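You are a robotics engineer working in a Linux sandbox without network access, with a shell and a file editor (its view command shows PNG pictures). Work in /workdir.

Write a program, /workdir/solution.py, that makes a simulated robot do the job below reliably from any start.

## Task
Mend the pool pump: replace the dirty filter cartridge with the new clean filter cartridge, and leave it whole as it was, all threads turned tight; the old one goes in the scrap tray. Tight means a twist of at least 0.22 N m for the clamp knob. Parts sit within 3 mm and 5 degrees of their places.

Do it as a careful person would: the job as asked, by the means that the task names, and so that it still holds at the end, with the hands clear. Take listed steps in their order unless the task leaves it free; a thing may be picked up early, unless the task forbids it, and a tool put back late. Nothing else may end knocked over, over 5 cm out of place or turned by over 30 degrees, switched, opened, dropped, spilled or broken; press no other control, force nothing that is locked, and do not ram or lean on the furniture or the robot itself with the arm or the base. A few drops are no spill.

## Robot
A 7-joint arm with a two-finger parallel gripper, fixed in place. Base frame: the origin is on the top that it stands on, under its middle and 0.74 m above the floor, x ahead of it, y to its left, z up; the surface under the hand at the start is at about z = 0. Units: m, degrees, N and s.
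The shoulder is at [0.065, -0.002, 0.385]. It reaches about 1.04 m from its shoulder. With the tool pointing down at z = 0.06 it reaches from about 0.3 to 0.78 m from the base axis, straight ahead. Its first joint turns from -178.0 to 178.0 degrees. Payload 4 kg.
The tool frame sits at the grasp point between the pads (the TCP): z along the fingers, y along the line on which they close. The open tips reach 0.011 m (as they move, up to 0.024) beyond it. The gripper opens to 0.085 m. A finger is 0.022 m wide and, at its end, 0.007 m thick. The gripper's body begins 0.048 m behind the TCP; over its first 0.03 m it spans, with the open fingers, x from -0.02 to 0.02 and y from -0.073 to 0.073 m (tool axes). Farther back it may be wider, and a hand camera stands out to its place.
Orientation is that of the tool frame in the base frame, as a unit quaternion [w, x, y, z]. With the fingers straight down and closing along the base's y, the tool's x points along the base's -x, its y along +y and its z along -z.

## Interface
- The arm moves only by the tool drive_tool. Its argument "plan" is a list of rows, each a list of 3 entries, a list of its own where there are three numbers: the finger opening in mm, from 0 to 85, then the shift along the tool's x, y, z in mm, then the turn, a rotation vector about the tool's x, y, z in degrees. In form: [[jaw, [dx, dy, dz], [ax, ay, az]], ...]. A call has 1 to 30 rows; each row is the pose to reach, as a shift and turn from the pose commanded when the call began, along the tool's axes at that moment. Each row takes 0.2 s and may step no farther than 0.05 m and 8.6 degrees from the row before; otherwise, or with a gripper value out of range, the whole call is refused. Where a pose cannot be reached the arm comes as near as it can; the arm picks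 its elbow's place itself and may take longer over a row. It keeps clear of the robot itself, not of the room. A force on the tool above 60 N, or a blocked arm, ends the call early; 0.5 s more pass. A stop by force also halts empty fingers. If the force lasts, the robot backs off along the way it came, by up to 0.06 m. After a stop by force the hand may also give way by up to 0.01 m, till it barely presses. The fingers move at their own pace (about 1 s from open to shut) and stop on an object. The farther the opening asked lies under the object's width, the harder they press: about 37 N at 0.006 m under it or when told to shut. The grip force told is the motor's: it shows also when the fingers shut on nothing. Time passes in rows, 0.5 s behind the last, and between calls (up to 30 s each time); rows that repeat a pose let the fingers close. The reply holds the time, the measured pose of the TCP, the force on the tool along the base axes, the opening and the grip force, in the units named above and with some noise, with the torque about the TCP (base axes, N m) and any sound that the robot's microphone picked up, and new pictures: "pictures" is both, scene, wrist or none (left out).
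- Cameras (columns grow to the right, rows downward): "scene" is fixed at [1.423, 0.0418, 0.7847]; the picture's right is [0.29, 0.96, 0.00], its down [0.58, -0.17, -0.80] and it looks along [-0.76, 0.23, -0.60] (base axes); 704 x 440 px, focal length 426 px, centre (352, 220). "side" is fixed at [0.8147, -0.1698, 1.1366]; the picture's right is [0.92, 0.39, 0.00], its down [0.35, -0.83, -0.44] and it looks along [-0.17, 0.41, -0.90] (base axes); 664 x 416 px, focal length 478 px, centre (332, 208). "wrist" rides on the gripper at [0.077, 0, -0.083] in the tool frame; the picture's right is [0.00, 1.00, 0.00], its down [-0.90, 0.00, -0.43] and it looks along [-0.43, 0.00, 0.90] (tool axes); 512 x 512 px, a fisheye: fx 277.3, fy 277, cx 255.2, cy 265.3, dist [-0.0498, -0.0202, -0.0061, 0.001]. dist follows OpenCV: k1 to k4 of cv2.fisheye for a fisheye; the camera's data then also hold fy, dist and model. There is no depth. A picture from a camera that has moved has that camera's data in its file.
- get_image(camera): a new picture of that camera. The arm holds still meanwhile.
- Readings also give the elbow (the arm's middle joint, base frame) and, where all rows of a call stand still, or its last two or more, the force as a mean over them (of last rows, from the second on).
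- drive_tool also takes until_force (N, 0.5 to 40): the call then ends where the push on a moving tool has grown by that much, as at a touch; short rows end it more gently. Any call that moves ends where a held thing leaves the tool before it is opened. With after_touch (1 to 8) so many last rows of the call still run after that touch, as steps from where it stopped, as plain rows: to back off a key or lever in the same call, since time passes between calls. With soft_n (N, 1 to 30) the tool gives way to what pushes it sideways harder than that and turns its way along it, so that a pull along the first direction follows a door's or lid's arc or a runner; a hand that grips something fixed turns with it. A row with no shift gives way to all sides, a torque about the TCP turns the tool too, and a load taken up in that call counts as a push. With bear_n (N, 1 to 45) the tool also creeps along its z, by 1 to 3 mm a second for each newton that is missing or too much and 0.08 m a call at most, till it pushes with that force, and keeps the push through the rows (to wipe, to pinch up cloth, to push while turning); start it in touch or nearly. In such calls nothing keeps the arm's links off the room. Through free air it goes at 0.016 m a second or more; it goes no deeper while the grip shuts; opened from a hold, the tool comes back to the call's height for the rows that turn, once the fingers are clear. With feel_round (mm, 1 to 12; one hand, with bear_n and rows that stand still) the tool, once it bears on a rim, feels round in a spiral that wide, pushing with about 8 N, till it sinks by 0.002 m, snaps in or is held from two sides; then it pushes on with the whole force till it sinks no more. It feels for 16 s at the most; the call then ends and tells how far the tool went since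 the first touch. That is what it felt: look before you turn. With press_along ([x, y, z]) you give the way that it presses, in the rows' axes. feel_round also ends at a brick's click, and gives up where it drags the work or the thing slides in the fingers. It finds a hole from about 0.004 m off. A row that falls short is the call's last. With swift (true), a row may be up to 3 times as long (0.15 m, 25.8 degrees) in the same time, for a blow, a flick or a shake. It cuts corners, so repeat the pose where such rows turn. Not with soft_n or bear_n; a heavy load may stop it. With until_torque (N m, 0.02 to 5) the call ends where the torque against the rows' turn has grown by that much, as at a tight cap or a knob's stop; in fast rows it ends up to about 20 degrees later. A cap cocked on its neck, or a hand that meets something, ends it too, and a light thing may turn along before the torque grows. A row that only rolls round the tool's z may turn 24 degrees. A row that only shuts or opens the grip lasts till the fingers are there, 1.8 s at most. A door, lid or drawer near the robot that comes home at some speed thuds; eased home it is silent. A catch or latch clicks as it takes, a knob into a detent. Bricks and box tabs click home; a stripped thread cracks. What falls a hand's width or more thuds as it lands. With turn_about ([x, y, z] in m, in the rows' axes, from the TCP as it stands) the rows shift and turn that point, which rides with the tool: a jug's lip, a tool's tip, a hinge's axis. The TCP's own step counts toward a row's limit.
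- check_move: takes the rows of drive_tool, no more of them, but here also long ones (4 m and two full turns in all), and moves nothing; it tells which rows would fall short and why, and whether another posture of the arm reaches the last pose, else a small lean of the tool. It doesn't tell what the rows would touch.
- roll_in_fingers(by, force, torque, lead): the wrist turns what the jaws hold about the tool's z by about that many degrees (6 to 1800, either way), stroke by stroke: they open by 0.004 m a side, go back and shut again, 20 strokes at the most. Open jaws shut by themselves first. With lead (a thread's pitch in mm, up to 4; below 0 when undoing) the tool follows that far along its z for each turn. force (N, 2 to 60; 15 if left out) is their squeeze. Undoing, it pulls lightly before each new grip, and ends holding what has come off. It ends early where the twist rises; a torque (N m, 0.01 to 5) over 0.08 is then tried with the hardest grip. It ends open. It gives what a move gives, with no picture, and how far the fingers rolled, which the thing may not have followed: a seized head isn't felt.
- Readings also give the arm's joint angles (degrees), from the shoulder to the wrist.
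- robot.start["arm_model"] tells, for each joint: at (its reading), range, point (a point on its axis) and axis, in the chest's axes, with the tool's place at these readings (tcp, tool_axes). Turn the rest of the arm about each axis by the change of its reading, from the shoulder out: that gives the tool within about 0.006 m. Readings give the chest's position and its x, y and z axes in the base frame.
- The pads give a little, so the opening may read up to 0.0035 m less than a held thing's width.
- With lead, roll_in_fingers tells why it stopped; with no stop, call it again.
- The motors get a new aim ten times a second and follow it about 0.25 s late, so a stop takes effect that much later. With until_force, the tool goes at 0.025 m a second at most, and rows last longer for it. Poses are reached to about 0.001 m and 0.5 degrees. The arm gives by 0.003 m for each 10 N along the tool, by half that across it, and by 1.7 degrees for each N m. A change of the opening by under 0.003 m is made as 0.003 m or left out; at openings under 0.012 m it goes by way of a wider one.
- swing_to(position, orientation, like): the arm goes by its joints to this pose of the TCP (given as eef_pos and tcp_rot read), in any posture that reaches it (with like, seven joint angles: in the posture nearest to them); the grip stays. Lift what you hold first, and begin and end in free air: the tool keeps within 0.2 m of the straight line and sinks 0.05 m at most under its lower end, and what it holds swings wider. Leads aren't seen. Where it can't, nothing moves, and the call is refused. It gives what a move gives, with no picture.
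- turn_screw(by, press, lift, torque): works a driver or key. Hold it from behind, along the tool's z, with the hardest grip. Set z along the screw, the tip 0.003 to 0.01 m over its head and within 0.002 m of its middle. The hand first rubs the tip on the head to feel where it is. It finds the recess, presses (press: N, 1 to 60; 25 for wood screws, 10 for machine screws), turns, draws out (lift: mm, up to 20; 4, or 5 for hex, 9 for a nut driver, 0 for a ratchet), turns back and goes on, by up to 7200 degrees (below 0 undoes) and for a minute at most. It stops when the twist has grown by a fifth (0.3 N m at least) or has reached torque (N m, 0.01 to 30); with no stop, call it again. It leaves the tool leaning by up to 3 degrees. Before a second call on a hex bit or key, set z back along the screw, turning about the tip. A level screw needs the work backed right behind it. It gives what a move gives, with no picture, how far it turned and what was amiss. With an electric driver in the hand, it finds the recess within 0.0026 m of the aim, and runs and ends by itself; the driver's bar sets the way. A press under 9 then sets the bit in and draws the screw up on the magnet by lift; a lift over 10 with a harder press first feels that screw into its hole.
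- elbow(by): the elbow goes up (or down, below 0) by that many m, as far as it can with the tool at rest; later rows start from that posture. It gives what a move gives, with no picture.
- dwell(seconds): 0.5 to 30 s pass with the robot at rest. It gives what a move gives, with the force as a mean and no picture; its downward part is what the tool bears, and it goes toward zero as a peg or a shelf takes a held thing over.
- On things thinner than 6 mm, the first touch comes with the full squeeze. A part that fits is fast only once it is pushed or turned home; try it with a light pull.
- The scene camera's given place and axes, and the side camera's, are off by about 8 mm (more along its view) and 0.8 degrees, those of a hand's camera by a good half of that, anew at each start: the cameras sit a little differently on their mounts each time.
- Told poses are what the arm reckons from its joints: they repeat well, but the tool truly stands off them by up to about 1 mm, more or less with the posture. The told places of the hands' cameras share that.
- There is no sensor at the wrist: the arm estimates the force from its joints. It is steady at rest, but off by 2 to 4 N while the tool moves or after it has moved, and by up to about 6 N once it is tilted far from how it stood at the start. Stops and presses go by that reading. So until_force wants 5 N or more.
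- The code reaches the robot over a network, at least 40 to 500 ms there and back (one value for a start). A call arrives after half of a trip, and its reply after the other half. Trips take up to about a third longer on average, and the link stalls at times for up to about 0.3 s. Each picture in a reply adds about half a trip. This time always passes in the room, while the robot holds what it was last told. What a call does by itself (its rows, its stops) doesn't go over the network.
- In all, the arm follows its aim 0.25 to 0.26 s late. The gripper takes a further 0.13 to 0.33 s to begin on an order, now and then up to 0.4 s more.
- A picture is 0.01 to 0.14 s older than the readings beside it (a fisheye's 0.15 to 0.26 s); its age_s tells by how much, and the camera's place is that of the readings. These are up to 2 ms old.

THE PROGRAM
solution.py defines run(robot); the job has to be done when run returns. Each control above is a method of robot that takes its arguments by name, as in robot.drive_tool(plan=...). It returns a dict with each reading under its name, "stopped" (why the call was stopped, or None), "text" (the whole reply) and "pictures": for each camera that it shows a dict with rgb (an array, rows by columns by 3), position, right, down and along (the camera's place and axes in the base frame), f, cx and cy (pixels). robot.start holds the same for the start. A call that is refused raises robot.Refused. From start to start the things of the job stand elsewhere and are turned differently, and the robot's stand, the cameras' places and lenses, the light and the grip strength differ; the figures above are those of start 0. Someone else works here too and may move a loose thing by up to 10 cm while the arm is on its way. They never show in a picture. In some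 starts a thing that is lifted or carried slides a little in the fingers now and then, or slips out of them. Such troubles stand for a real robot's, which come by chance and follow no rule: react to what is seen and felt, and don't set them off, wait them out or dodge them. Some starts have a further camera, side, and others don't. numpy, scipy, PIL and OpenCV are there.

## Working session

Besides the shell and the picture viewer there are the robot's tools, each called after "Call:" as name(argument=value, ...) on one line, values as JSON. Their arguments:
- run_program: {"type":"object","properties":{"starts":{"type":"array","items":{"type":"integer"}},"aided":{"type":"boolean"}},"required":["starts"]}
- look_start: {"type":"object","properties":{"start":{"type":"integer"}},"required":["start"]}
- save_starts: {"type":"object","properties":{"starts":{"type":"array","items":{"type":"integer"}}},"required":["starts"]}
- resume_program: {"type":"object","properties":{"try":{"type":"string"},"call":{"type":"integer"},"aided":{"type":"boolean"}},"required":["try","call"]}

Start 0 reads:
time: 0.0
eef_pos: [0.204, 0.3159, 0.4653]
tcp_rot: [0.0, 0.001, 1.0, 0.0]
ft_force: [0.0, 0.0, 0.0]
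moment: [0.0, 0.0, 0.0]
grip_width: 0.0852
gripper_force: 0.1
joint angles: [64.8, 4.7, -0.6, 90.7, 0.0, 84.6, 114.6]
elbow: [0.0799, 0.0289, 0.804]
chest position: [0.0001, 0.0, 0.3847]
chest axes: [[1.0, -0.0002, 0.0], [0.0002, 1.0, 0.0], [0.0, 0.0, 1.0]]
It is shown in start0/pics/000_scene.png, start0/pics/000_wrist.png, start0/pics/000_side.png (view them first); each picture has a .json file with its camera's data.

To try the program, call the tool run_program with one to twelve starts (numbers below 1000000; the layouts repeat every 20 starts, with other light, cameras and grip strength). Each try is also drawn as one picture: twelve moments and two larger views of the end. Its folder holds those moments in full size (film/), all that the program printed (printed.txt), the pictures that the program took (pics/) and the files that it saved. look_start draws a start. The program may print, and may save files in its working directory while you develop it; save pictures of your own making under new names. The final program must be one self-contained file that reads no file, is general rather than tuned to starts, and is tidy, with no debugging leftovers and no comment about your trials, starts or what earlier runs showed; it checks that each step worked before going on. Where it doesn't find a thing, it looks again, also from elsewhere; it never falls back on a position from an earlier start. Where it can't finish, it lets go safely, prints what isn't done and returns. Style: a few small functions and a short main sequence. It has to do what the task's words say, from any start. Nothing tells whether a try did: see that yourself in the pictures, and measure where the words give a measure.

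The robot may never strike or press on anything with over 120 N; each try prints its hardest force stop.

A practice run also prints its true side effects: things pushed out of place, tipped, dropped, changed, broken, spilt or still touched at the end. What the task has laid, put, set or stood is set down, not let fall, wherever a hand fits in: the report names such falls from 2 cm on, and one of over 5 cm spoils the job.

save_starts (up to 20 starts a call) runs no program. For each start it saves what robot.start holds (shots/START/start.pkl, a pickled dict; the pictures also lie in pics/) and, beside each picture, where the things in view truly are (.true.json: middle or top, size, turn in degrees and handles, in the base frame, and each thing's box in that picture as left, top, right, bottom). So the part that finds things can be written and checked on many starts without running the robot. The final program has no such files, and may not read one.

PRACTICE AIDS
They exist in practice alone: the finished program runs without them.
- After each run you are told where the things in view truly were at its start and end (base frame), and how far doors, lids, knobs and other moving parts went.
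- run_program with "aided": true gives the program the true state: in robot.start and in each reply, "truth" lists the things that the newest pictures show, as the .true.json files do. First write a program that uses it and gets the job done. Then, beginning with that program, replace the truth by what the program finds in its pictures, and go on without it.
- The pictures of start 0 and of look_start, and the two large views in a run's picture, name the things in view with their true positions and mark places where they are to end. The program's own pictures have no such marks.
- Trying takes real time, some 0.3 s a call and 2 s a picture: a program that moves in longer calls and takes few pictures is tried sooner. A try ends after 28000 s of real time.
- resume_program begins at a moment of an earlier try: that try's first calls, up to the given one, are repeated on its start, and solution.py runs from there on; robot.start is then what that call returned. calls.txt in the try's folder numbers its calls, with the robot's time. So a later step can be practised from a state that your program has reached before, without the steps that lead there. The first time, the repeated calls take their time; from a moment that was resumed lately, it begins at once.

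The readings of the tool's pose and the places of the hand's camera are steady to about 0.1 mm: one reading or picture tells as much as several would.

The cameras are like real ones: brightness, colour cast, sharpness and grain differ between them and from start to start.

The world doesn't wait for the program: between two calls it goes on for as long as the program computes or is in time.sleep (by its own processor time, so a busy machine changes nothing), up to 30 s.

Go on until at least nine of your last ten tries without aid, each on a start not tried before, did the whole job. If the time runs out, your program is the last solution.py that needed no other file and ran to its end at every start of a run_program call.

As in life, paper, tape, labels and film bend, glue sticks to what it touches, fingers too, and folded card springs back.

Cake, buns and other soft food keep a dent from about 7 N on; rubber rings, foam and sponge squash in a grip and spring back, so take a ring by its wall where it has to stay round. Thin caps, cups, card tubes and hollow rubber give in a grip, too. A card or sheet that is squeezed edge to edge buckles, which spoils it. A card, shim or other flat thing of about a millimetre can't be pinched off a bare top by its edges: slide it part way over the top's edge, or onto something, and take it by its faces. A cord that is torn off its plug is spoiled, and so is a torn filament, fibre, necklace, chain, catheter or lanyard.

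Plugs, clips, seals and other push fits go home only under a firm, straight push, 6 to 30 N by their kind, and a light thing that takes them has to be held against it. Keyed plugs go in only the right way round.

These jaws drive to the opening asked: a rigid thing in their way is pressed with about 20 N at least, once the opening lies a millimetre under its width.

```bash
cd /workdir; ls -laR . | head -50; cat start0/pics/*.json; nproc; free -g; python3 -V; pip list 2>/dev/null
```

```text
.:
total 16
drwxr-xr-x  4 agent agent 4096 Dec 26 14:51 .
drwxr-xr-x 22 root  root  4096 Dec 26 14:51 ..
drwxr-xr-x  2 agent agent 4096 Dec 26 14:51 pics
drwxr-xr-x  3 agent agent 4096 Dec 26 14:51 start0

./pics:
total 8
drwxr-xr-x 2 agent agent 4096 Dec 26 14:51 .
drwxr-xr-x 4 agent agent 4096 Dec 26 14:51 ..

./start0:
total 12
drwxr-xr-x 3 agent agent 4096 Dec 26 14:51 .
drwxr-xr-x 4 agent agent 4096 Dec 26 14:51 ..
drwxr-xr-x 2 agent agent 4096 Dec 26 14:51 pics

./start0/pics:
total 1084
drwxr-xr-x 2 agent agent   4096 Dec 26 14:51 .
drwxr-xr-x 3 agent agent   4096 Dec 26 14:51 ..
-rw-r--r-- 1 agent agent    195 Jan  1  1970 000_scene.json
-rw-r--r-- 1 agent agent 377844 Jan  1  1970 000_scene.png
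-rw-r--r-- 1 agent agent    197 Jan  1  1970 000_side.json
-rw-r--r-- 1 agent agent 377805 Jan  1  1970 000_side.png
-rw-r--r-- 1 agent agent    272 Jan  1  1970 000_wrist.json
-rw-r--r-- 1 agent agent 326192 Jan  1  1970 000_wrist.png
{"position": [1.423, 0.0418, 0.7847], "right": [0.2892, 0.9573, 0.0], "down": [0.5762, -0.174, -0.7986], "along": [-0.7645, 0.2309, -0.6019], "f": 426.0, "cx": 352.0, "cy": 220.0, "age_s": 0.075}{"position": [0.8147, -0.1698, 1.1366], "right": [0.9204, 0.3911, 0.0], "down": [0.3506, -0.8252, -0.4429], "along": [-0.1732, 0.4076, -0.8966], "f": 478.4, "cx": 332.0, "cy": 208.0, "age_s": 0.08}{"position": [0.1266, 0.3154, 0.5481], "right": [0.0002, 1.0, 0.0004], "down": [0.9035, -0.0002, 0.4286], "along": [0.4286, 0.0002, -0.9035], "f": 277.3, "cx": 255.2, "cy": 265.3, "fy": 277.0, "dist": [-0.0498, -0.0202, -0.0061, 0.001], "model": "fisheye", "age_s": 0.213}2
               total        used        free      shared  buff/cache   available
Mem:               3           0           3           0           0           3
Swap:              0           0           0
Python 3.13.15
```

View /workdir/start0/pics/000_scene.png

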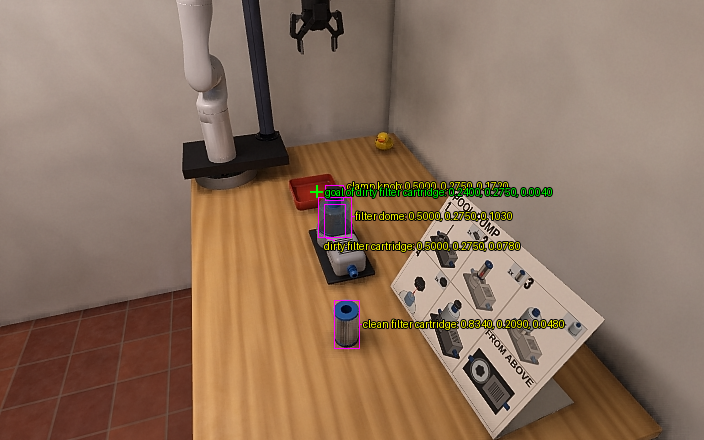

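View /workdir/start0/pics/000_wrist.png

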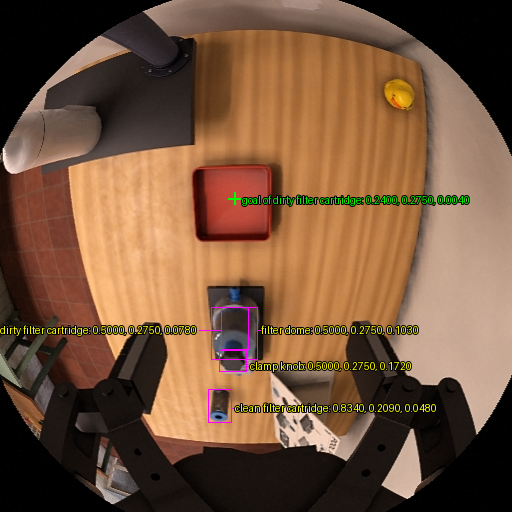

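View /workdir/start0/pics/000_side.png

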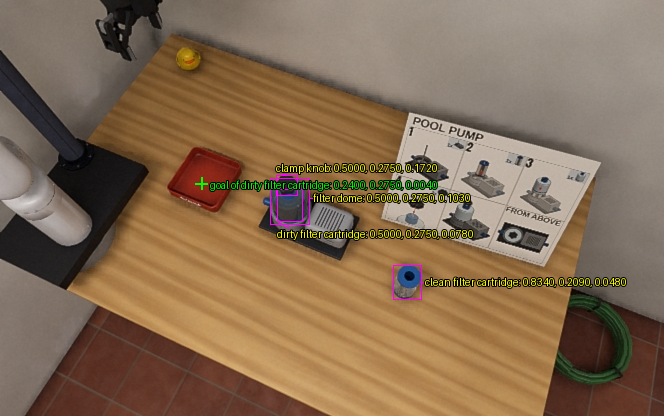

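Call:
save_starts(starts=[0,1,2,3,4,5,6,7,8,9,10,11,12,13,14,15,16,17,18,19])

```text
shots/0: start.pkl, pics/000_scene.true.json, pics/000_wrist.true.json, pics/000_side.true.json
shots/1: start.pkl, pics/000_scene.true.json, pics/000_wrist.true.json, pics/000_side.true.json
shots/2: start.pkl, pics/000_scene.true.json, pics/000_wrist.true.json, pics/000_side.true.json
shots/3: start.pkl, pics/000_scene.true.json, pics/000_wrist.true.json, pics/000_side.true.json
shots/4: start.pkl, pics/000_scene.true.json, pics/000_wrist.true.json, pics/000_side.true.json
shots/5: start.pkl, pics/000_scene.true.json, pics/000_wrist.true.json, pics/000_side.true.json
shots/6: start.pkl, pics/000_scene.true.json, pics/000_wrist.true.json, pics/000_side.true.json
shots/7: start.pkl, pics/000_scene.true.json, pics/000_wrist.true.json, pics/000_side.true.json
shots/8: start.pkl, pics/000_scene.true.json, pics/000_wrist.true.json, pics/000_side.true.json
shots/9: start.pkl, pics/000_scene.true.json, pics/000_wrist.true.json, pics/000_side.true.json
shots/10: start.pkl, pics/000_scene.true.json, pics/000_wrist.true.json, pics/000_side.true.json
shots/11: start.pkl, pics/000_scene.true.json, pics/000_wrist.true.json, pics/000_side.true.json
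shots/12: start.pkl, pics/000_scene.true.json, pics/000_wrist.true.json, pics/000_side.true.json
shots/13: start.pkl, pics/000_scene.true.json, pics/000_wrist.true.json, pics/000_side.true.json
shots/14: start.pkl, pics/000_scene.true.json, pics/000_wrist.true.json, pics/000_side.true.json
shots/15: start.pkl, pics/000_scene.true.json, pics/000_wrist.true.json, pics/000_side.true.json
shots/16: start.pkl, pics/000_scene.true.json, pics/000_wrist.true.json, pics/000_side.true.json
shots/17: start.pkl, pics/000_scene.true.json, pics/000_wrist.true.json, pics/000_side.true.json
shots/18: start.pkl, pics/000_scene.true.json, pics/000_wrist.true.json, pics/000_side.true.json
shots/19: start.pkl, pics/000_scene.true.json, pics/000_wrist.true.json, pics/000_side.true.json
```

```bash
cd /workdir; ls -R shots/0; cat shots/0/pics/000_scene.true.json; echo; python3 -c "
import pickle,numpy as np
s=pickle.load(open('shots/0/start.pkl','rb'))
for k,v in s.items():
    if k=='pictures':
        for c,p in v.items(): print(c,{a:(b if a!='rgb' else b.shape) for a,b in p.items()})
    else: print(k,':',v)
"; python3 -c "import cv2,scipy,numpy;print(cv2.__version__,scipy.__version__,numpy.__version__)"
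```

```text
shots/0:
pics
start.pkl

shots/0/pics:
000_scene.json
000_scene.png
000_scene.true.json
000_side.json
000_side.png
000_side.true.json
000_wrist.json
000_wrist.png
000_wrist.true.json
{"time_s": 0.0, "things": [{"name": "clean filter cartridge", "centre": [0.834, 0.209, 0.048], "size": [0.054, 0.054, 0.095], "yaw": -107.0, "tilt": 0, "foot_top_z": [0.0, 0.095], "box": [334, 300, 359, 348]}, {"name": "filter dome", "centre": [0.5, 0.275, 0.103], "size": [0.09, 0.09, 0.115], "yaw": 0.0, "tilt": 0, "foot_top_z": [0.045, 0.16], "handles": [[0.5, 0.275, 0.148]], "box": [318, 197, 351, 237]}, {"name": "clamp knob", "centre": [0.5, 0.275, 0.172], "size": [0.046, 0.046, 0.024], "yaw": 0.0, "tilt": 0, "foot_top_z": [0.16, 0.184], "box": [325, 185, 343, 200]}, {"name": "dirty filter cartridge", "centre": [0.5, 0.275, 0.078], "size": [0.054, 0.054, 0.095], "yaw": 0.0, "tilt": 0, "foot_top_z": [0.03, 0.125], "box": [324, 204, 345, 237]}, {"name": "scrap dish", "top": [0.24, 0.275, 0.004], "size": [0.144, 0.144], "yaw": 0.0}]}
stopped : None
text : time: 0.0
eef_pos: [0.204, 0.3159, 0.4653]
tcp_rot: [0.0, 0.001, 1.0, 0.0]
ft_force: [0.0, 0.0, 0.0]
moment: [0.0, 0.0, 0.0]
grip_width: 0.0852
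gripper_force: 0.1
joint angles: [64.8, 4.7, -0.6, 90.7, 0.0, 84.6, 114.6]
elbow: [0.0799, 0.0289, 0.804]
chest position: [0.0001, 0.0, 0.3847]
chest axes: [[1.0, -0.0002, 0.0], [0.0002, 1.0, 0.0], [0.0, 0.0, 1.0]]
time : 0.0
eef_pos : [0.204, 0.3159, 0.4653]
tcp_rot : [0.0, 0.001, 1.0, 0.0]
ft_force : [0.0, 0.0, 0.0]
moment : [0.0, 0.0, 0.0]
grip_width : 0.0852
gripper_force : 0.1
joint angles : [64.8, 4.7, -0.6, 90.7, 0.0, 84.6, 114.6]
elbow : [0.0799, 0.0289, 0.804]
chest position : [0.0001, 0.0, 0.3847]
chest axes : [[1.0, -0.0002, 0.0], [0.0002, 1.0, 0.0], [0.0, 0.0, 1.0]]
scene {'position': array([1.423 , 0.0418, 0.7847]), 'right': array([0.2892, 0.9573, 0.    ]), 'down': array([ 0.5762, -0.174 , -0.7986]), 'along': array([-0.7645,  0.2309, -0.6019]), 'f': 426.0, 'cx': 352.0, 'cy': 220.0, 'age_s': 0.075, 'rgb': (440, 704, 3)}
wrist {'position': array([0.1266, 0.3154, 0.5481]), 'right': array([2.e-04, 1.e+00, 4.e-04]), 'down': array([ 9.035e-01, -2.000e-04,  4.286e-01]), 'along': array([ 4.286e-01,  2.000e-04, -9.035e-01]), 'f': 277.3, 'cx': 255.2, 'cy': 265.3, 'fy': 277.0, 'dist': array([-0.0498, -0.0202, -0.0061,  0.001 ]), 'model': 'fisheye', 'age_s': 0.213, 'rgb': (512, 512, 3)}
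side {'position': array([ 0.8147, -0.1698,  1.1366]), 'right': array([0.9204, 0.3911, 0.    ]), 'down': array([ 0.3506, -0.8252, -0.4429]), 'along': array([-0.1732,  0.4076, -0.8966]), 'f': 478.4, 'cx': 332.0, 'cy': 208.0, 'age_s': 0.08, 'rgb': (416, 664, 3)}
arm_model : {'at': [64.77, 4.69, -0.57, 90.67, 0.05, 84.61, 114.6], 'range': [[-175.0, 175.0], [-126.0, 126.0], [-175.0, 175.0], [2.0, 145.0], [-175.0, 175.0], [-117.0, 117.0], [-175.0, 175.0]], 'point': [[0.06, 0.0, -0.1283], [0.0649, -0.0023, 0.0], [0.078, 0.0106, 0.2097], [0.0795, 0.0288, 0.4194], [0.1603, 0.22, 0.3999], [0.2041, 0.316, 0.39], [0.204, 0.3161, 0.2226]], 'axis': [[0.0, 0.0, 1.0], [-0.9046, 0.4262, 0.0], [-0.0349, -0.074, -0.9967], [-0.9088, 0.4171, 0.0008], [-0.4153, -0.9049, 0.0935], [-0.9089, 0.4171, 0.0], [-0.0002, -0.0005, 1.0]], 'slides': [False, False, False, False, False, False, False], 'tcp': [0.204, 0.3162, 0.0805], 'tool_axes': [[-1.0, 0.001, -0.0002], [0.001, 1.0, 0.0005], [0.0002, 0.0005, -1.0]]}
4.12.0 1.16.1 2.3.5
```

```bash
cd /workdir; python3 -c "
import pickle,json,numpy as np
for i in range(20):
    s=pickle.load(open(f'shots/{i}/start.pkl','rb'))
    print(i,s['eef_pos'],s['tcp_rot'],list(s['pictures']), s['pictures']['scene']['position'], s['pictures']['scene']['rgb'].shape)
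    t=json.load(open(f'shots/{i}/pics/000_scene.true.json'))
    print('   ',t if i<0 else '')
    for o in (t if isinstance(t,list) else t.get('things',t)):
        print('    ',o)
" | cut -c1-260 | head -150
```

```text
0 [0.204, 0.3159, 0.4653] [0.0, 0.001, 1.0, 0.0] ['scene', 'wrist', 'side'] [1.423  0.0418 0.7847] (440, 704, 3)
    
     {'name': 'clean filter cartridge', 'centre': [0.834, 0.209, 0.048], 'size': [0.054, 0.054, 0.095], 'yaw': -107.0, 'tilt': 0, 'foot_top_z': [0.0, 0.095], 'box': [334, 300, 359, 348]}
     {'name': 'filter dome', 'centre': [0.5, 0.275, 0.103], 'size': [0.09, 0.09, 0.115], 'yaw': 0.0, 'tilt': 0, 'foot_top_z': [0.045, 0.16], 'handles': [[0.5, 0.275, 0.148]], 'box': [318, 197, 351, 237]}
     {'name': 'clamp knob', 'centre': [0.5, 0.275, 0.172], 'size': [0.046, 0.046, 0.024], 'yaw': 0.0, 'tilt': 0, 'foot_top_z': [0.16, 0.184], 'box': [325, 185, 343, 200]}
     {'name': 'dirty filter cartridge', 'centre': [0.5, 0.275, 0.078], 'size': [0.054, 0.054, 0.095], 'yaw': 0.0, 'tilt': 0, 'foot_top_z': [0.03, 0.125], 'box': [324, 204, 345, 237]}
     {'name': 'scrap dish', 'top': [0.24, 0.275, 0.004], 'size': [0.144, 0.144], 'yaw': 0.0}
1 [0.4889, 0.2378, 0.4408] [0.0, 0.0, 1.0, 0.0] ['scene', 'wrist', 'side'] [ 0.6388 -0.8217  0.9177] (440, 704, 3)
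    
     {'name': 'clean filter cartridge', 'centre': [0.749, -0.273, 0.048], 'size': [0.054, 0.054, 0.095], 'yaw': 111.0, 'tilt': 0, 'foot_top_z': [0.0, 0.095], 'box': [419, 309, 458, 368]}
     {'name': 'filter dome', 'centre': [0.513, -0.124, 0.103], 'size': [0.09, 0.09, 0.115], 'yaw': -45.0, 'tilt': 0, 'foot_top_z': [0.045, 0.16], 'handles': [[0.513, -0.124, 0.148]], 'box': [278, 215, 331, 277]}
     {'name': 'clamp knob', 'centre': [0.513, -0.124, 0.172], 'size': [0.046, 0.046, 0.024], 'yaw': -45.0, 'tilt': 0, 'foot_top_z': [0.16, 0.184], 'box': [289, 201, 317, 227]}
     {'name': 'dirty filter cartridge', 'centre': [0.513, -0.124, 0.078], 'size': [0.054, 0.054, 0.095], 'yaw': -45.0, 'tilt': 0, 'foot_top_z': [0.03, 0.125], 'box': [289, 225, 321, 277]}
     {'name': 'scrap dish', 'top': [0.329, 0.06, 0.004], 'size': [0.144, 0.144], 'yaw': -45.0}
2 [0.3589, -0.2875, 0.4694] [0.0, 0.0, 1.0, -0.001] ['scene', 'wrist', 'side'] [ 0.6166 -0.8493  0.892 ] (440, 704, 3)
    
     {'name': 'clean filter cartridge', 'centre': [0.51, -0.364, 0.048], 'size': [0.054, 0.054, 0.095], 'yaw': 171.0, 'tilt': 0, 'foot_top_z': [0.0, 0.095], 'box': [301, 347, 338, 408]}
     {'name': 'filter dome', 'centre': [0.477, -0.088, 0.103], 'size': [0.09, 0.09, 0.115], 'yaw': -45.0, 'tilt': 0, 'foot_top_z': [0.045, 0.16], 'handles': [[0.477, -0.088, 0.148]], 'box': [300, 205, 350, 264]}
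     {'name': 'clamp knob', 'centre': [0.477, -0.088, 0.172], 'size': [0.046, 0.046, 0.024], 'yaw': -45.0, 'tilt': 0, 'foot_top_z': [0.16, 0.184], 'box': [311, 189, 337, 213]}
     {'name': 'dirty filter cartridge', 'centre': [0.477, -0.088, 0.078], 'size': [0.054, 0.054, 0.095], 'yaw': -45.0, 'tilt': 0, 'foot_top_z': [0.03, 0.125], 'box': [310, 215, 340, 264]}
     {'name': 'scrap dish', 'top': [0.293, 0.096, 0.004], 'size': [0.144, 0.144], 'yaw': -45.0}
3 [-0.0762, 0.3683, 0.4293] [0.0, 0.0, 1.0, 0.0] ['scene', 'wrist', 'side'] [1.1691 0.5152 0.7188] (440, 704, 3)
    
     {'name': 'clean filter cartridge', 'centre': [0.535, 0.614, 0.048], 'size': [0.054, 0.054, 0.095], 'yaw': -133.0, 'tilt': 0, 'foot_top_z': [0.0, 0.095], 'box': [394, 358, 432, 429]}
     {'name': 'filter dome', 'centre': [0.265, 0.513, 0.103], 'size': [0.09, 0.09, 0.115], 'yaw': 45.0, 'tilt': 0, 'foot_top_z': [0.045, 0.16], 'handles': [[0.265, 0.513, 0.148]], 'box': [318, 238, 367, 298]}
     {'name': 'clamp knob', 'centre': [0.265, 0.513, 0.172], 'size': [0.046, 0.046, 0.024], 'yaw': 45.0, 'tilt': 0, 'foot_top_z': [0.16, 0.184], 'box': [329, 221, 355, 242]}
     {'name': 'dirty filter cartridge', 'centre': [0.265, 0.513, 0.078], 'size': [0.054, 0.054, 0.095], 'yaw': 45.0, 'tilt': 0, 'foot_top_z': [0.03, 0.125], 'box': [328, 250, 357, 298]}
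     {'name': 'scrap dish', 'top': [0.081, 0.329, 0.004], 'size': [0.144, 0.144], 'yaw': 45.0}
4 [0.4389, 0.0746, 0.4152] [0.0, 0.0, 1.0, 0.0] ['scene', 'wrist', 'side'] [ 0.6898 -0.9486  0.7276] (440, 704, 3)
    
     {'name': 'clean filter cartridge', 'centre': [0.441, -0.235, 0.048], 'size': [0.054, 0.054, 0.095], 'yaw': 170.0, 'tilt': 0, 'foot_top_z': [0.0, 0.095], 'box': [271, 296, 308, 361]}
     {'name': 'filter dome', 'centre': [0.513, -0.124, 0.103], 'size': [0.09, 0.09, 0.115], 'yaw': -45.0, 'tilt': 0, 'foot_top_z': [0.045, 0.16], 'handles': [[0.513, -0.124, 0.148]], 'box': [319, 241, 372, 304]}
     {'name': 'clamp knob', 'centre': [0.513, -0.124, 0.172], 'size': [0.046, 0.046, 0.024], 'yaw': -45.0, 'tilt': 0, 'foot_top_z': [0.16, 0.184], 'box': [332, 221, 359, 245]}
     {'name': 'dirty filter cartridge', 'centre': [0.513, -0.124, 0.078], 'size': [0.054, 0.054, 0.095], 'yaw': -45.0, 'tilt': 0, 'foot_top_z': [0.03, 0.125], 'box': [330, 251, 361, 304]}
     {'name': 'scrap dish', 'top': [0.329, 0.06, 0.004], 'size': [0.144, 0.144], 'yaw': -45.0}
     {'name': 'scrap tray', 'centre': [0.329, 0.06, 0.018], 'size': [0.15, 0.15, 0.035], 'yaw': -45.0, 'tilt': 0, 'foot_top_z': [0.0, 0.035], 'box': [233, 208, 325, 272]}
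5 [0.4395, -0.1352, 0.4551] [0.0, 0.0, 1.0, 0.0] ['scene', 'wrist', 'side'] [ 0.8559 -1.164   1.0984] (440, 704, 3)
    
     {'name': 'clean filter cartridge', 'centre': [0.731, -0.328, 0.048], 'size': [0.054, 0.054, 0.095], 'yaw': 61.0, 'tilt': 0, 'foot_top_z': [0.0, 0.095], 'box': [373, 294, 399, 340]}
     {'name': 'filter dome', 'centre': [0.513, -0.124, 0.103], 'size': [0.09, 0.09, 0.115], 'yaw': -45.0, 'tilt': 0, 'foot_top_z': [0.045, 0.16], 'handles': [[0.513, -0.124, 0.148]], 'box': [294, 204, 333, 249]}
     {'name': 'clamp knob', 'centre': [0.513, -0.124, 0.172], 'size': [0.046, 0.046, 0.024], 'yaw': -45.0, 'tilt': 0, 'foot_top_z': [0.16, 0.184], 'box': [302, 192, 321, 210]}
     {'name': 'dirty filter cartridge', 'centre': [0.513, -0.124, 0.078], 'size': [0.054, 0.054, 0.095], 'yaw': -45.0, 'tilt': 0, 'foot_top_z': [0.03, 0.125], 'box': [302, 212, 326, 249]}
     {'name': 'scrap dish', 'top': [0.329, 0.06, 0.004], 'size': [0.144, 0.144], 'yaw': -45.0}
     {'name': 'pool pump', 'centre': [0.551, -0.161, 0.086], 'size': [0.267, 0.13, 0.171], 'yaw': -45.0, 'tilt': 0, 'foot_top_z': [0.0, 0.171], 'box': [281, 223, 372, 304]}
6 [0.475, 0.1726, 0.389] [0.002, 0.0, 1.0, -0.001] ['scene', 'wrist', 'side'] [-0.2187  1.0066  0.7971] (440, 704, 3)
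    
     {'name': 'clean filter cartridge', 'centre': [0.309, 0.206, 0.048], 'size': [0.054, 0.054, 0.095], 'yaw': -172.0, 'tilt': 0, 'foot_top_z': [0.0, 0.095], 'box': [400, 173, 425, 218]}
     {'name': 'filter dome', 'centre': [0.275, 0.5, 0.103], 'size': [0.09, 0.09, 0.115], 'yaw': -90.0, 'tilt': 0, 'foot_top_z': [0.045, 0.16], 'handles': [[0.275, 0.5, 0.148]], 'box': [315, 227, 362, 283]}
     {'name': 'clamp knob', 'centre': [0.275, 0.5, 0.172], 'size': [0.046, 0.046, 0.024], 'yaw': -90.0, 'tilt': 0, 'foot_top_z': [0.16, 0.184], 'box': [325, 213, 350, 235]}
     {'name': 'dirty filter cartridge', 'centre': [0.275, 0.5, 0.078], 'size': [0.054, 0.054, 0.095], 'yaw': -90.0, 'tilt': 0, 'foot_top_z': [0.03, 0.125], 'box': [325, 236, 353, 283]}
     {'name': 'scrap dish', 'top': [0.275, 0.76, 0.004], 'size': [0.144, 0.144], 'yaw': -90.0}
     {'name': 'leaflet', 'centre': [0.522, 0.145, 0.133], 'size': [0.42, 0.193, 0.265], 'yaw': -87.0, 'tilt': 0, 'foot_top_z': [0.0, 0.265], 'box': [283, 45, 431, 216]}
7 [0.4603, 0.1735, 0.375] [0.001, 0.001, 1.0, 0.001] ['scene', 'wrist', 'side'] [1.4536 0.0131 0.7589] (440, 704, 3)
    
     {'name': 'clean filter cartridge', 'centre': [0.716, 0.155, 0.048], 'size': [0.054, 0.054, 0.095], 'yaw': -104.0, 'tilt': 0, 'foot_top_z': [0.0, 0.095], 'box': [291, 262, 321, 314]}
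     {'name': 'filter dome', 'centre': [0.5, 0.275, 0.103], 'size': [0.09, 0.09, 0.115], 'yaw': 0.0, 'tilt': 0, 'foot_top_z': [0.045, 0.16], 'handles': [[0.5, 0.275, 0.148]], 'box': [313, 180, 352, 226]}
     {'name': 'clamp knob', 'centre': [0.5, 0.275, 0.172], 'size': [0.046, 0.046, 0.024], 'yaw': 0.0, 'tilt': 0, 'foot_top_z': [0.16, 0.184], 'box': [321, 165, 342, 182]}
     {'name': 'dirty filter cartridge', 'centre': [0.5, 0.275, 0.078], 'size': [0.054, 0.054, 0.095], 'yaw': 0.0, 'tilt': 0, 'foot_top_z': [0.03, 0.125], 'box': [321, 187, 344, 226]}
     {'name': 'scrap dish', 'top': [0.24, 0.275, 0.004], 'size': [0.144, 0.144], 'yaw': 0.0}
     {'name': 'pool pump', 'centre': [0.554, 0.275, 0.086], 'size': [0.267, 0.13, 0.171], 'yaw': 0.0, 'tilt': 0, 'foot_top_z': [0.0, 0.171], 'box': [302, 206, 381, 281]}
     {'name': 'scrap tray', 'centre': [0.24, 0.275, 0.018], 'size': [0.15, 0.15, 0.035], 'yaw': 0.0, 'tilt': 0, 'foot_top_z': [0.0, 0.035], 'box': [278, 156, 332, 198]}
8 [0.5414, -0.0415, 0.3644] [0.0, 0.001, 1.0, 0.001] ['scene', 'wrist', 'side'] [ 1.4506 -0.4177  1.034 ] (440, 704, 3)
    
     {'name': 'clean filter cartridge', 'centre': [0.791, 0.221, 0.048], 'size': [0.054, 0.054, 0.095], 'yaw': 91.0, 'tilt': 0, 'foot_top_z': [0.0, 0.095], 'box': [369, 286, 394, 333]}
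     {'name': 'filter dome', 'centre': [0.5, 0.275, 0.103], 'size': [0.09, 0.09, 0.115], 'yaw': 0.0, 'tilt': 0, 'foot_top_z': [0.045, 0.16], 'handles': [[0.5, 0.275, 0.148]], 'box': [300, 202, 337, 245]}
     {'name': 'clamp knob', 'centre': [0.5, 0.275, 0.172], 'size': [0.046, 0.046, 0.024], 'yaw': 0.0, 'tilt': 0, 'foot_top_z': [0.16, 0.184], 'box': [308, 189, 326, 205]}
     {'name': 'dirty filter cartridge', 'centre': [0.5, 0.275, 0.078], 'size': [0.054, 0.054, 0.095], 'yaw': 0.0, 'tilt': 0, 'foot_top_z': [0.03, 0.125], 'box': [307, 208, 330, 246]}
     {'name': 'scrap dish', 'top': [0.24, 0.275, 0.004], 'size': [0.144, 0.144], 'yaw': 0.0}
9 [0.2767, 0.3651, 0.3933] [0.0, 0.0, 1.0, 0.0] ['scene', 'wrist', 'side'] [-0.2324  0.9857  0.8149] (440, 704, 3)
    
     {'name': 'clean filter cartridge', 'centre': [0.293, 0.254, 0.048], 'size': [0.054, 0.054, 0.095], 'yaw': 106.0, 'tilt': 0, 'foot_top_z': [0.0, 0.095], 'box': [394, 164, 424, 215]}
     {'name': 'filter dome', 'centre': [0.275, 0.5, 0.103], 'size': [0.09, 0.09, 0.115], 'yaw': -90.0, 'tilt': 0, 'foot_top_z': [0.045, 0.16], 'handles': [[0.275, 0.5, 0.148]], 'box': [303, 211, 355, 274]}
     {'name': 'clamp knob', 'centre': [0.275, 0.5, 0.172], 'size': [0.046, 0.046, 0.024], 'yaw': -90.0, 'tilt': 0, 'foot_top_z': [0.16, 0.184], 'box': [314, 195, 342, 221]}
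     {'name': 'dirty filter cartridge', 'centre': [0.275, 0.5, 0.078], 'size': [0.054, 0.054, 0.095], 'yaw': -90.0, 'tilt': 0, 'foot_top_z': [0.03, 0.125], 'box': [313, 222, 345, 274]}
     {'name': 'scrap dish', 'top': [0.275, 0.76, 0.004], 'size': [0.144, 0.144], 'yaw': -90.0}
     {'name': 'pool pump', 'centre': [0.275, 0.446, 0.086], 'size': [0.267, 0.13, 0.171], 'yaw': -90.0, 'tilt': 0, 'foot_top_z': [0.0, 0.171], 'box': [281, 200, 413, 314]}
     {'name': 'leaflet', 'centre': [0.562, 0.272, 0.133], 'size': [0.42, 0.193, 0.265], 'yaw': -90.0, 'tilt': 0, 'foot_top_z': [0.0, 0.265], 'box': [204, 16, 401, 222]}
10 [0.1797, 0.4233, 0.4017] [0.0, 0.0, 1.0, 0.0] ['scene', 'wrist', 'side'] [1.1019 0.635  1.1823] (440, 704, 3)
    
     {'name': 'clean filter cartridge', 'centre': [0.49, 0.669, 0.048], 'size': [0.054, 0.054, 0.095], 'yaw': -72.0, 'tilt': 0, 'foot_top_z': [0.0, 0.095], 'box': [394, 318, 424, 362]}
     {'name': 'filter dome', 'centre': [0.23, 0.477, 0.103], 'size': [0.09, 0.09, 0.115], 'yaw': 45.0, 'tilt': 0, 'foot_top_z': [0.045, 0.16], 'handles': [[0.23, 0.477, 0.148]], 'box': [319, 196, 359, 244]}
     {'name': 'clamp knob', 'centre': [0.23, 0.477, 0.172], 'size': [0.046, 0.046, 0.024], 'yaw': 45.0, 'tilt': 0, 'foot_top_z': [0.16, 0.184], 'box': [329, 186, 349, 206]}
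     {'name': 'dirty filter cartridge', 'centre': [0.23, 0.477, 0.078], 'size': [0.054, 0.054, 0.095], 'yaw': 45.0, 'tilt': 0, 'foot_top_z': [0.03, 0.125], 'box': [327, 204, 351, 244]}
     {'name': 'scrap dish', 'top': [0.046, 0.293, 0.004], 'size': [0.144, 0.144], 'yaw': 45.0}
     {'name': 'pool pump', 'centre': [0.268, 0.515, 0.086], 'size': [0.267, 0.13, 0.171], 'yaw': 45.0, 'tilt': 0, 'foot_top_z': [0.0, 0.171], 'box': [302, 212, 402, 302]}
     {'name': 'scrap tray', 'centre': [0.046, 0.293, 0.018], 'size': [0.15, 0.15, 0.035], 'yaw': 45.0, 'tilt': 0, 'foot_top_z': [0.0, 0.035], 'box': [246, 144, 320, 206]}
11 [0.5175, -0.1441, 0.3653] [0.0, 0.0, 1.0, 0.0] ['scene', 'wrist', 'side'] [ 0.7602 -0.9782  0.7736] (440, 704, 3)
    
     {'name': 'clean filter cartridge', 'centre': [0.613, -0.3, 0.048], 'size': [0.054, 0.054, 0.095], 'yaw': -40.0, 'tilt': 0, 'foot_top_z': [0.0, 0.095], 'box': [316, 297, 349, 360]}
     {'name': 'filter dome', 'centre': [0.477, -0.088, 0.103], 'size': [0.09, 0.09, 0.115], 'yaw': -45.0, 'tilt': 0, 'foot_top_z': [0.045, 0.16], 'handles': [[0.477, -0.088, 0.148]], 'box': [259, 195, 309, 252]}
     {'name': 'clamp knob', 'centre': [0.477, -0.088, 0.172], 'size': [0.046, 0.046, 0.024], 'yaw': -45.0, 'tilt': 0, 'foot_top_z': [0.16, 0.184], 'box': [269, 177, 294, 198]}
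     {'name': 'dirty filter cartridge', 'centre': [0.477, -0.088, 0.078], 'size': [0.054, 0.054, 0.095], 'yaw': -45.0, 'tilt': 0, 'foot_top_z': [0.03, 0.125], 'box': [269, 204, 300, 252]}
     {'name': 'scrap dish', 'top': [0.293, 0.096, 0.004], 'size': [0.144, 0.144], 'yaw': -45.0}
     {'name': 'pool pump', 'centre': [0.515, -0.126, 0.086], 'size': [0.267, 0.13, 0.171], 'yaw': -45.0, 'tilt': 0, 'foot_top_z': [0.0, 0.171], 'box': [243, 212, 361, 320]}
12 [0.2929, -0.3547, 0.4413] [0.0, 0.0, 1.0, 0.0] ['scene', 'wrist', 'side'] [ 0.6227 -0.9784  0.6794] (440, 704, 3)
    
     {'name': 'clean filter cartridge', 'centre': [0.709, -0.286, 0.048], 'size': [0.054, 0.054, 0.095], 'yaw': -23.0, 'tilt': 0, 'foot_top_z': [0.0, 0.095], 'box': [429, 342, 470, 415]}
     {'name': 'filter dome', 'centre': [0.513, -0.124, 0.103], 'size': [0.09, 0.09, 0.115], 'yaw': -45.0, 'tilt': 0, 'foot_top_z': [0.045, 0.16], 'handles': [[0.513, -0.124, 0.148]], 'box': [304, 254, 357, 319]}
     {'name': 'clamp knob', 'centre': [0.513, -0.124, 0.172], 'size': [0.046, 0.046, 0.024], 'yaw': -45.0, 'tilt': 0, 'foot_top_z': [0.16, 0.184], 'box': [316, 234, 343, 257]}
     {'name': 'dirty filter cartridge', 'centre': [0.513, -0.124, 0.078], 'size': [0.054, 0.054, 0.095], 'yaw': -45.0, 'tilt': 0, 'foot_top_z': [0.03, 0.125], 'box': [314, 265, 346, 319]}
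     {'name': 'scrap dish', 'top': [0.329, 0.06, 0.004], 'size': [0.144, 0.144], 'yaw': -45.0}
13 [0.4435, 0.1738, 0.3612] [0.0, 0.0, 1.0, 0.0] ['scene', 'wrist', 'side'] [-0.3213  0.9457  0.7725] (440, 704, 3)
    
     {'name': 'clean filter cartridge', 'centre': [0.283, 0.154, 0.048], 'size': [0.054, 0.054, 0.095], 'yaw': -146.0, 'tilt': 0, 'foot_top_z': [0.0, 0.095], 'box': [426, 178, 455, 227]}
     {'name': 'filter dome', 'centre': [0.275, 0.5, 0.103], 'size': [0.09, 0.09, 0.115], 'yaw': -90.0, 'tilt': 0, 'foot_top_z': [0.045, 0.16], 'handles': [[0.275, 0.5, 0.148]], 'box': [295, 230, 346, 290]}
     {'name': 'clamp knob', 'centre': [0.275, 0.5, 0.172], 'size': [0.046, 0.046, 0.024], 'yaw': -90.0, 'tilt': 0, 'foot_top_z': [0.16, 0.184], 'box': [305, 213, 333, 236]}
     {'name': 'dirty filter cartridge', 'centre': [0.275, 0.5, 0.078], 'size': [0.054, 0.054, 0.095], 'yaw': -90.0, 'tilt': 0, 'foot_top_z': [0.03, 0.125], 'box': [305, 240, 336, 290]}
     {'name': 'scrap dish', 'top': [0.275, 0.76, 0.004], 'size': [0.144, 0.144], 'yaw': -90.0}
     {'name': 'leaflet', 'centre': [0.526, 0.225, 0.133], 'size': [0.42, 0.193, 0.265], 'yaw': -87.0, 'tilt': 0, 'foot_top_z': [0.0, 0.265], 'box': [249, 52, 429, 241]}
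14 [0.5102, -0.0515, 0.428] [0.0, -0.001, 1.0, 0.0] ['scene', 'wrist', 'side'] [ 0.5168 -0.8827  0.9276] (440, 704, 3)
    
     {'name': 'clean filter cartridge', 'centre': [0.749, -0.328, 0.048], 'size': [0.054, 0.054, 0.095], 'yaw': 101.0, 'tilt': 0, 'foot_top_z': [0.0, 0.095], 'box': [424, 313, 462, 370]}
     {'name': 'filter dome', 'centre': [0.513, -0.124, 0.103], 'size': [0.09, 0.09, 0.115], 'yaw': -45.0, 'tilt': 0, 'foot_top_z': [0.045, 0.16], 'handles': [[0.513, -0.124, 0.148]], 'box': [272, 221, 323, 279]}
     {'name': 'clamp knob', 'centre': [0.513, -0.124, 0.172], 'size': [0.046, 0.046, 0.024], 'yaw': -45.0, 'tilt': 0, 'foot_top_z': [0.16, 0.184], 'box': [282, 206, 309, 230]}
     {'name': 'dirty filter cartridge', 'centre': [0.513, -0.124, 0.078], 'size': [0.054, 0.054, 0.095], 'yaw': -45.0, 'tilt': 0, 'foot_top_z': [0.03, 0.125], 'box': [282, 229, 313, 279]}
     {'name': 'scrap dish', 'top': [0.329, 0.06, 0.004], 'size': [0.144, 0.144], 'yaw': -45.0}
     {'name': 'pool pump', 'centre': [0.551, -0.161, 0.086], 'size': [0.267, 0.13, 0.171], 'yaw': -45.0, 'tilt': 0, 'foot_top_z': [0.0, 0.171], 'box': [253, 244, 386, 343]}
15 [0.44, 0.3189, 0.4065] [0.0, 0.0, 1.0, 0.001] ['scene', 'wrist', 'side'] [-0.132   0.924   0.9312] (440, 704, 3)
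    
     {'name': 'clean filter cartridge', 'centre': [0.306, 0.262, 0.048], 'size': [0.054, 0.054, 0.095], 'yaw': -174.0, 'tilt': 0, 'foot_top_z': [0.0, 0.095], 'box': [372, 175, 398, 220]}
     {'name': 'filter dome', 'centre': [0.275, 0.5, 0.103], 'size': [0.09, 0.09, 0.115], 'yaw': -90.0, 'tilt': 0, 'foot_top_z': [0.045, 0.16], 'handles': [[0.275, 0.5, 0.148]], 'box': [302, 233, 350, 290]}
     {'name': 'clamp knob', 'centre': [0.275, 0.5, 0.172], 'size': [0.046, 0.046, 0.024], 'yaw': -90.0, 'tilt': 0, 'foot_top_z': [0.16, 0.184], 'box': [312, 223, 338, 248]}
     {'name': 'dirty filter cartridge', 'centre': [0.275, 0.5, 0.078], 'size': [0.054, 0.054, 0.095], 'yaw': -90.0, 'tilt': 0, 'foot_top_z': [0.03, 0.125], 'box': [312, 244, 341, 289]}
     {'name': 'scrap dish', 'top': [0.275, 0.76, 0.004], 'size': [0.144, 0.144], 'yaw': -90.0}
     {'name': 'leaflet', 'centre': [0.563, 0.27, 0.133], 'size': [0.42, 0.193, 0.265], 'yaw': -82.0, 'tilt': 0, 'foot_top_z': [0.0, 0.265], 'box': [206, 23, 374, 236]}
     {'name': 'pool pump', 'centre': [0.275, 0.446, 0.086], 'size': [0.267, 0.13, 0.171], 'yaw': -90.0, 'tilt': 0, 'foot_top_z': [0.0, 0.171], 'box': [283, 213, 399, 324]}
16 [0.4786, 0.2576, 0.3926] [0.0, 0.001, 1.0, 0.0] ['scene', 'wrist', 'side'] [0.0455 1.0368 0.9215] (440, 704, 3)
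    
     {'name': 'clean filter cartridge', 'centre': [0.342, 0.247, 0.048], 'size': [0.054, 0.054, 0.095], 'yaw': 103.0, 'tilt': 0, 'foot_top_z': [0.0, 0.095], 'box': [316, 156, 338, 196]}
     {'name': 'filter dome', 'centre': [0.275, 0.5, 0.103], 'size': [0.09, 0.09, 0.115], 'yaw': -90.0, 'tilt': 0, 'foot_top_z': [0.045, 0.16], 'handles': [[0.275, 0.5, 0.148]], 'box': [296, 226, 339, 277]}
     {'name': 'clamp knob', 'centre': [0.275, 0.5, 0.172], 'size': [0.046, 0.046, 0.024], 'yaw': -90.0, 'tilt': 0, 'foot_top_z': [0.16, 0.184], 'box': [304, 216, 328, 239]}
     {'name': 'dirty filter cartridge', 'centre': [0.275, 0.5, 0.078], 'size': [0.054, 0.054, 0.095], 'yaw': -90.0, 'tilt': 0, 'foot_top_z': [0.03, 0.125], 'box': [305, 234, 331, 276]}
     {'name': 'scrap dish', 'top': [0.275, 0.76, 0.004], 'size': [0.144, 0.144], 'yaw': -90.0}
     {'name': 'leaflet', 'centre': [0.536, 0.21, 0.133], 'size': [0.42, 0.193, 0.265], 'yaw': -79.0, 'tilt': 0, 'foot_top_z': [0.0, 0.265], 'box': [199, 38, 312, 227]}
17 [0.5003, 0.2124, 0.44] [0.0, 0.0, 1.0, 0.0] ['scene', 'wrist', 'side'] [ 1.3892 -0.2469  1.0447] (440, 704, 3)
    
     {'name': 'clean filter cartridge', 'centre': [0.775, 0.236, 0.048], 'size': [0.054, 0.054, 0.095], 'yaw': 70.0, 'tilt': 0, 'foot_top_z': [0.0, 0.095], 'box': [371, 321, 399, 371]}
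     {'name': 'filter dome', 'centre': [0.4, 0.275, 0.103], 'size': [0.09, 0.09, 0.115], 'yaw': 0.0, 'tilt': 0, 'foot_top_z': [0.045, 0.16], 'handles': [[0.4, 0.275, 0.148]], 'box': [290, 199, 328, 245]}
     {'name': 'clamp knob', 'centre': [0.4, 0.275, 0.172], 'size': [0.046, 0.046, 0.024], 'yaw': 0.0, 'tilt': 0, 'foot_top_z': [0.16, 0.184], 'box': [298, 186, 317, 204]}
     {'name': 'dirty filter cartridge', 'centre': [0.4, 0.275, 0.078], 'size': [0.054, 0.054, 0.095], 'yaw': 0.0, 'tilt': 0, 'foot_top_z': [0.03, 0.125], 'box': [297, 206, 321, 245]}
     {'name': 'scrap dish', 'top': [0.14, 0.275, 0.004], 'size': [0.144, 0.144], 'yaw': 0.0}
     {'name': 'pool pump', 'centre': [0.454, 0.275, 0.086], 'size': [0.267, 0.13, 0.171], 'yaw': 0.0, 'tilt': 0, 'foot_top_z': [0.0, 0.171], 'box': [276, 214, 368, 300]}
18 [0.4543, -0.2241, 0.3815] [0.0, 0.0, 1.0, 0.0] ['scene', 'wrist', 'side'] [ 0.6718 -1.0679  0.7987] (440, 704, 3)
    
     {'name': 'clean filter cartridge', 'centre': [0.534, -0.461, 0.048], 'size': [0.054, 0.054, 0.095], 'yaw': 149.0, 'tilt': 0, 'foot_top_z': [0.0, 0.095], 'box': [286, 350, 324, 418]}
     {'name': 'filter dome', 'centre': [0.548, -0.159, 0.103], 'size': [0.09, 0.09, 0.115], 'yaw': -45.0, 'tilt': 0, 'foot_top_z': [0.045, 0.16], 'handles': [[0.548, -0.159, 0.148]], 'box': [312, 215, 361, 273]}
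     {'name': 'clamp knob', 'centre': [0.548, -0.159, 0.172], 'size': [0.046, 0.046, 0.024], 'yaw': -45.0, 'tilt': 0, 'foot_top_z': [0.16, 0.184], 'box': [323, 197, 348, 219]}
     {'name': 'dirty filter cartridge', 'centre': [0.548, -0.159, 0.078], 'size': [0.054, 0.054, 0.095], 'yaw': -45.0, 'tilt': 0, 'foot_top_z': [0.03, 0.125], 'box': [322, 225, 351, 273]}
     {'name': 'scrap dish', 'top': [0.364, 0.025, 0.004], 'size': [0.144, 0.144], 'yaw': -45.0}
     {'name': 'pool pump', 'centre': [0.586, -0.197, 0.086], 'size': [0.267, 0.13, 0.171], 'yaw': -45.0, 'tilt': 0, 'foot_top_z': [0.0, 0.171], 'box': [292, 233, 419, 340]}
```

```bash
cd /workdir; mkdir -p v; python3 -c "
import cv2,numpy as np
for cam in ['scene','wrist','side']:
    ims=[cv2.imread(f'shots/{i}/pics/000_{cam}.png') for i in range(20)]
    h,w=ims[0].shape[:2]
    s=0.6 if cam!='wrist' else 0.7
    ims=[cv2.resize(cv2.resize(m,(w,h)),None,fx=s,fy=s,interpolation=cv2.INTER_AREA) for m in ims]
    for i,m in enumerate(ims): cv2.putText(m,str(i),(5,20),0,0.7,(0,255,0),2)
    n=4 if cam!='wrist' else 5
    cv2.imwrite(f'v/all_{cam}.jpg',np.vstack([np.hstack(ims[r:r+n]) for r in range(0,20,n)]))
m=cv2.imread('shots/0/pics/000_side.png')
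cv2.imwrite('v/leaf.png',cv2.resize(m[100:280,370:610],None,fx=5,fy=5,interpolation=cv2.INTER_CUBIC))
"
```

```text
(no output)
```

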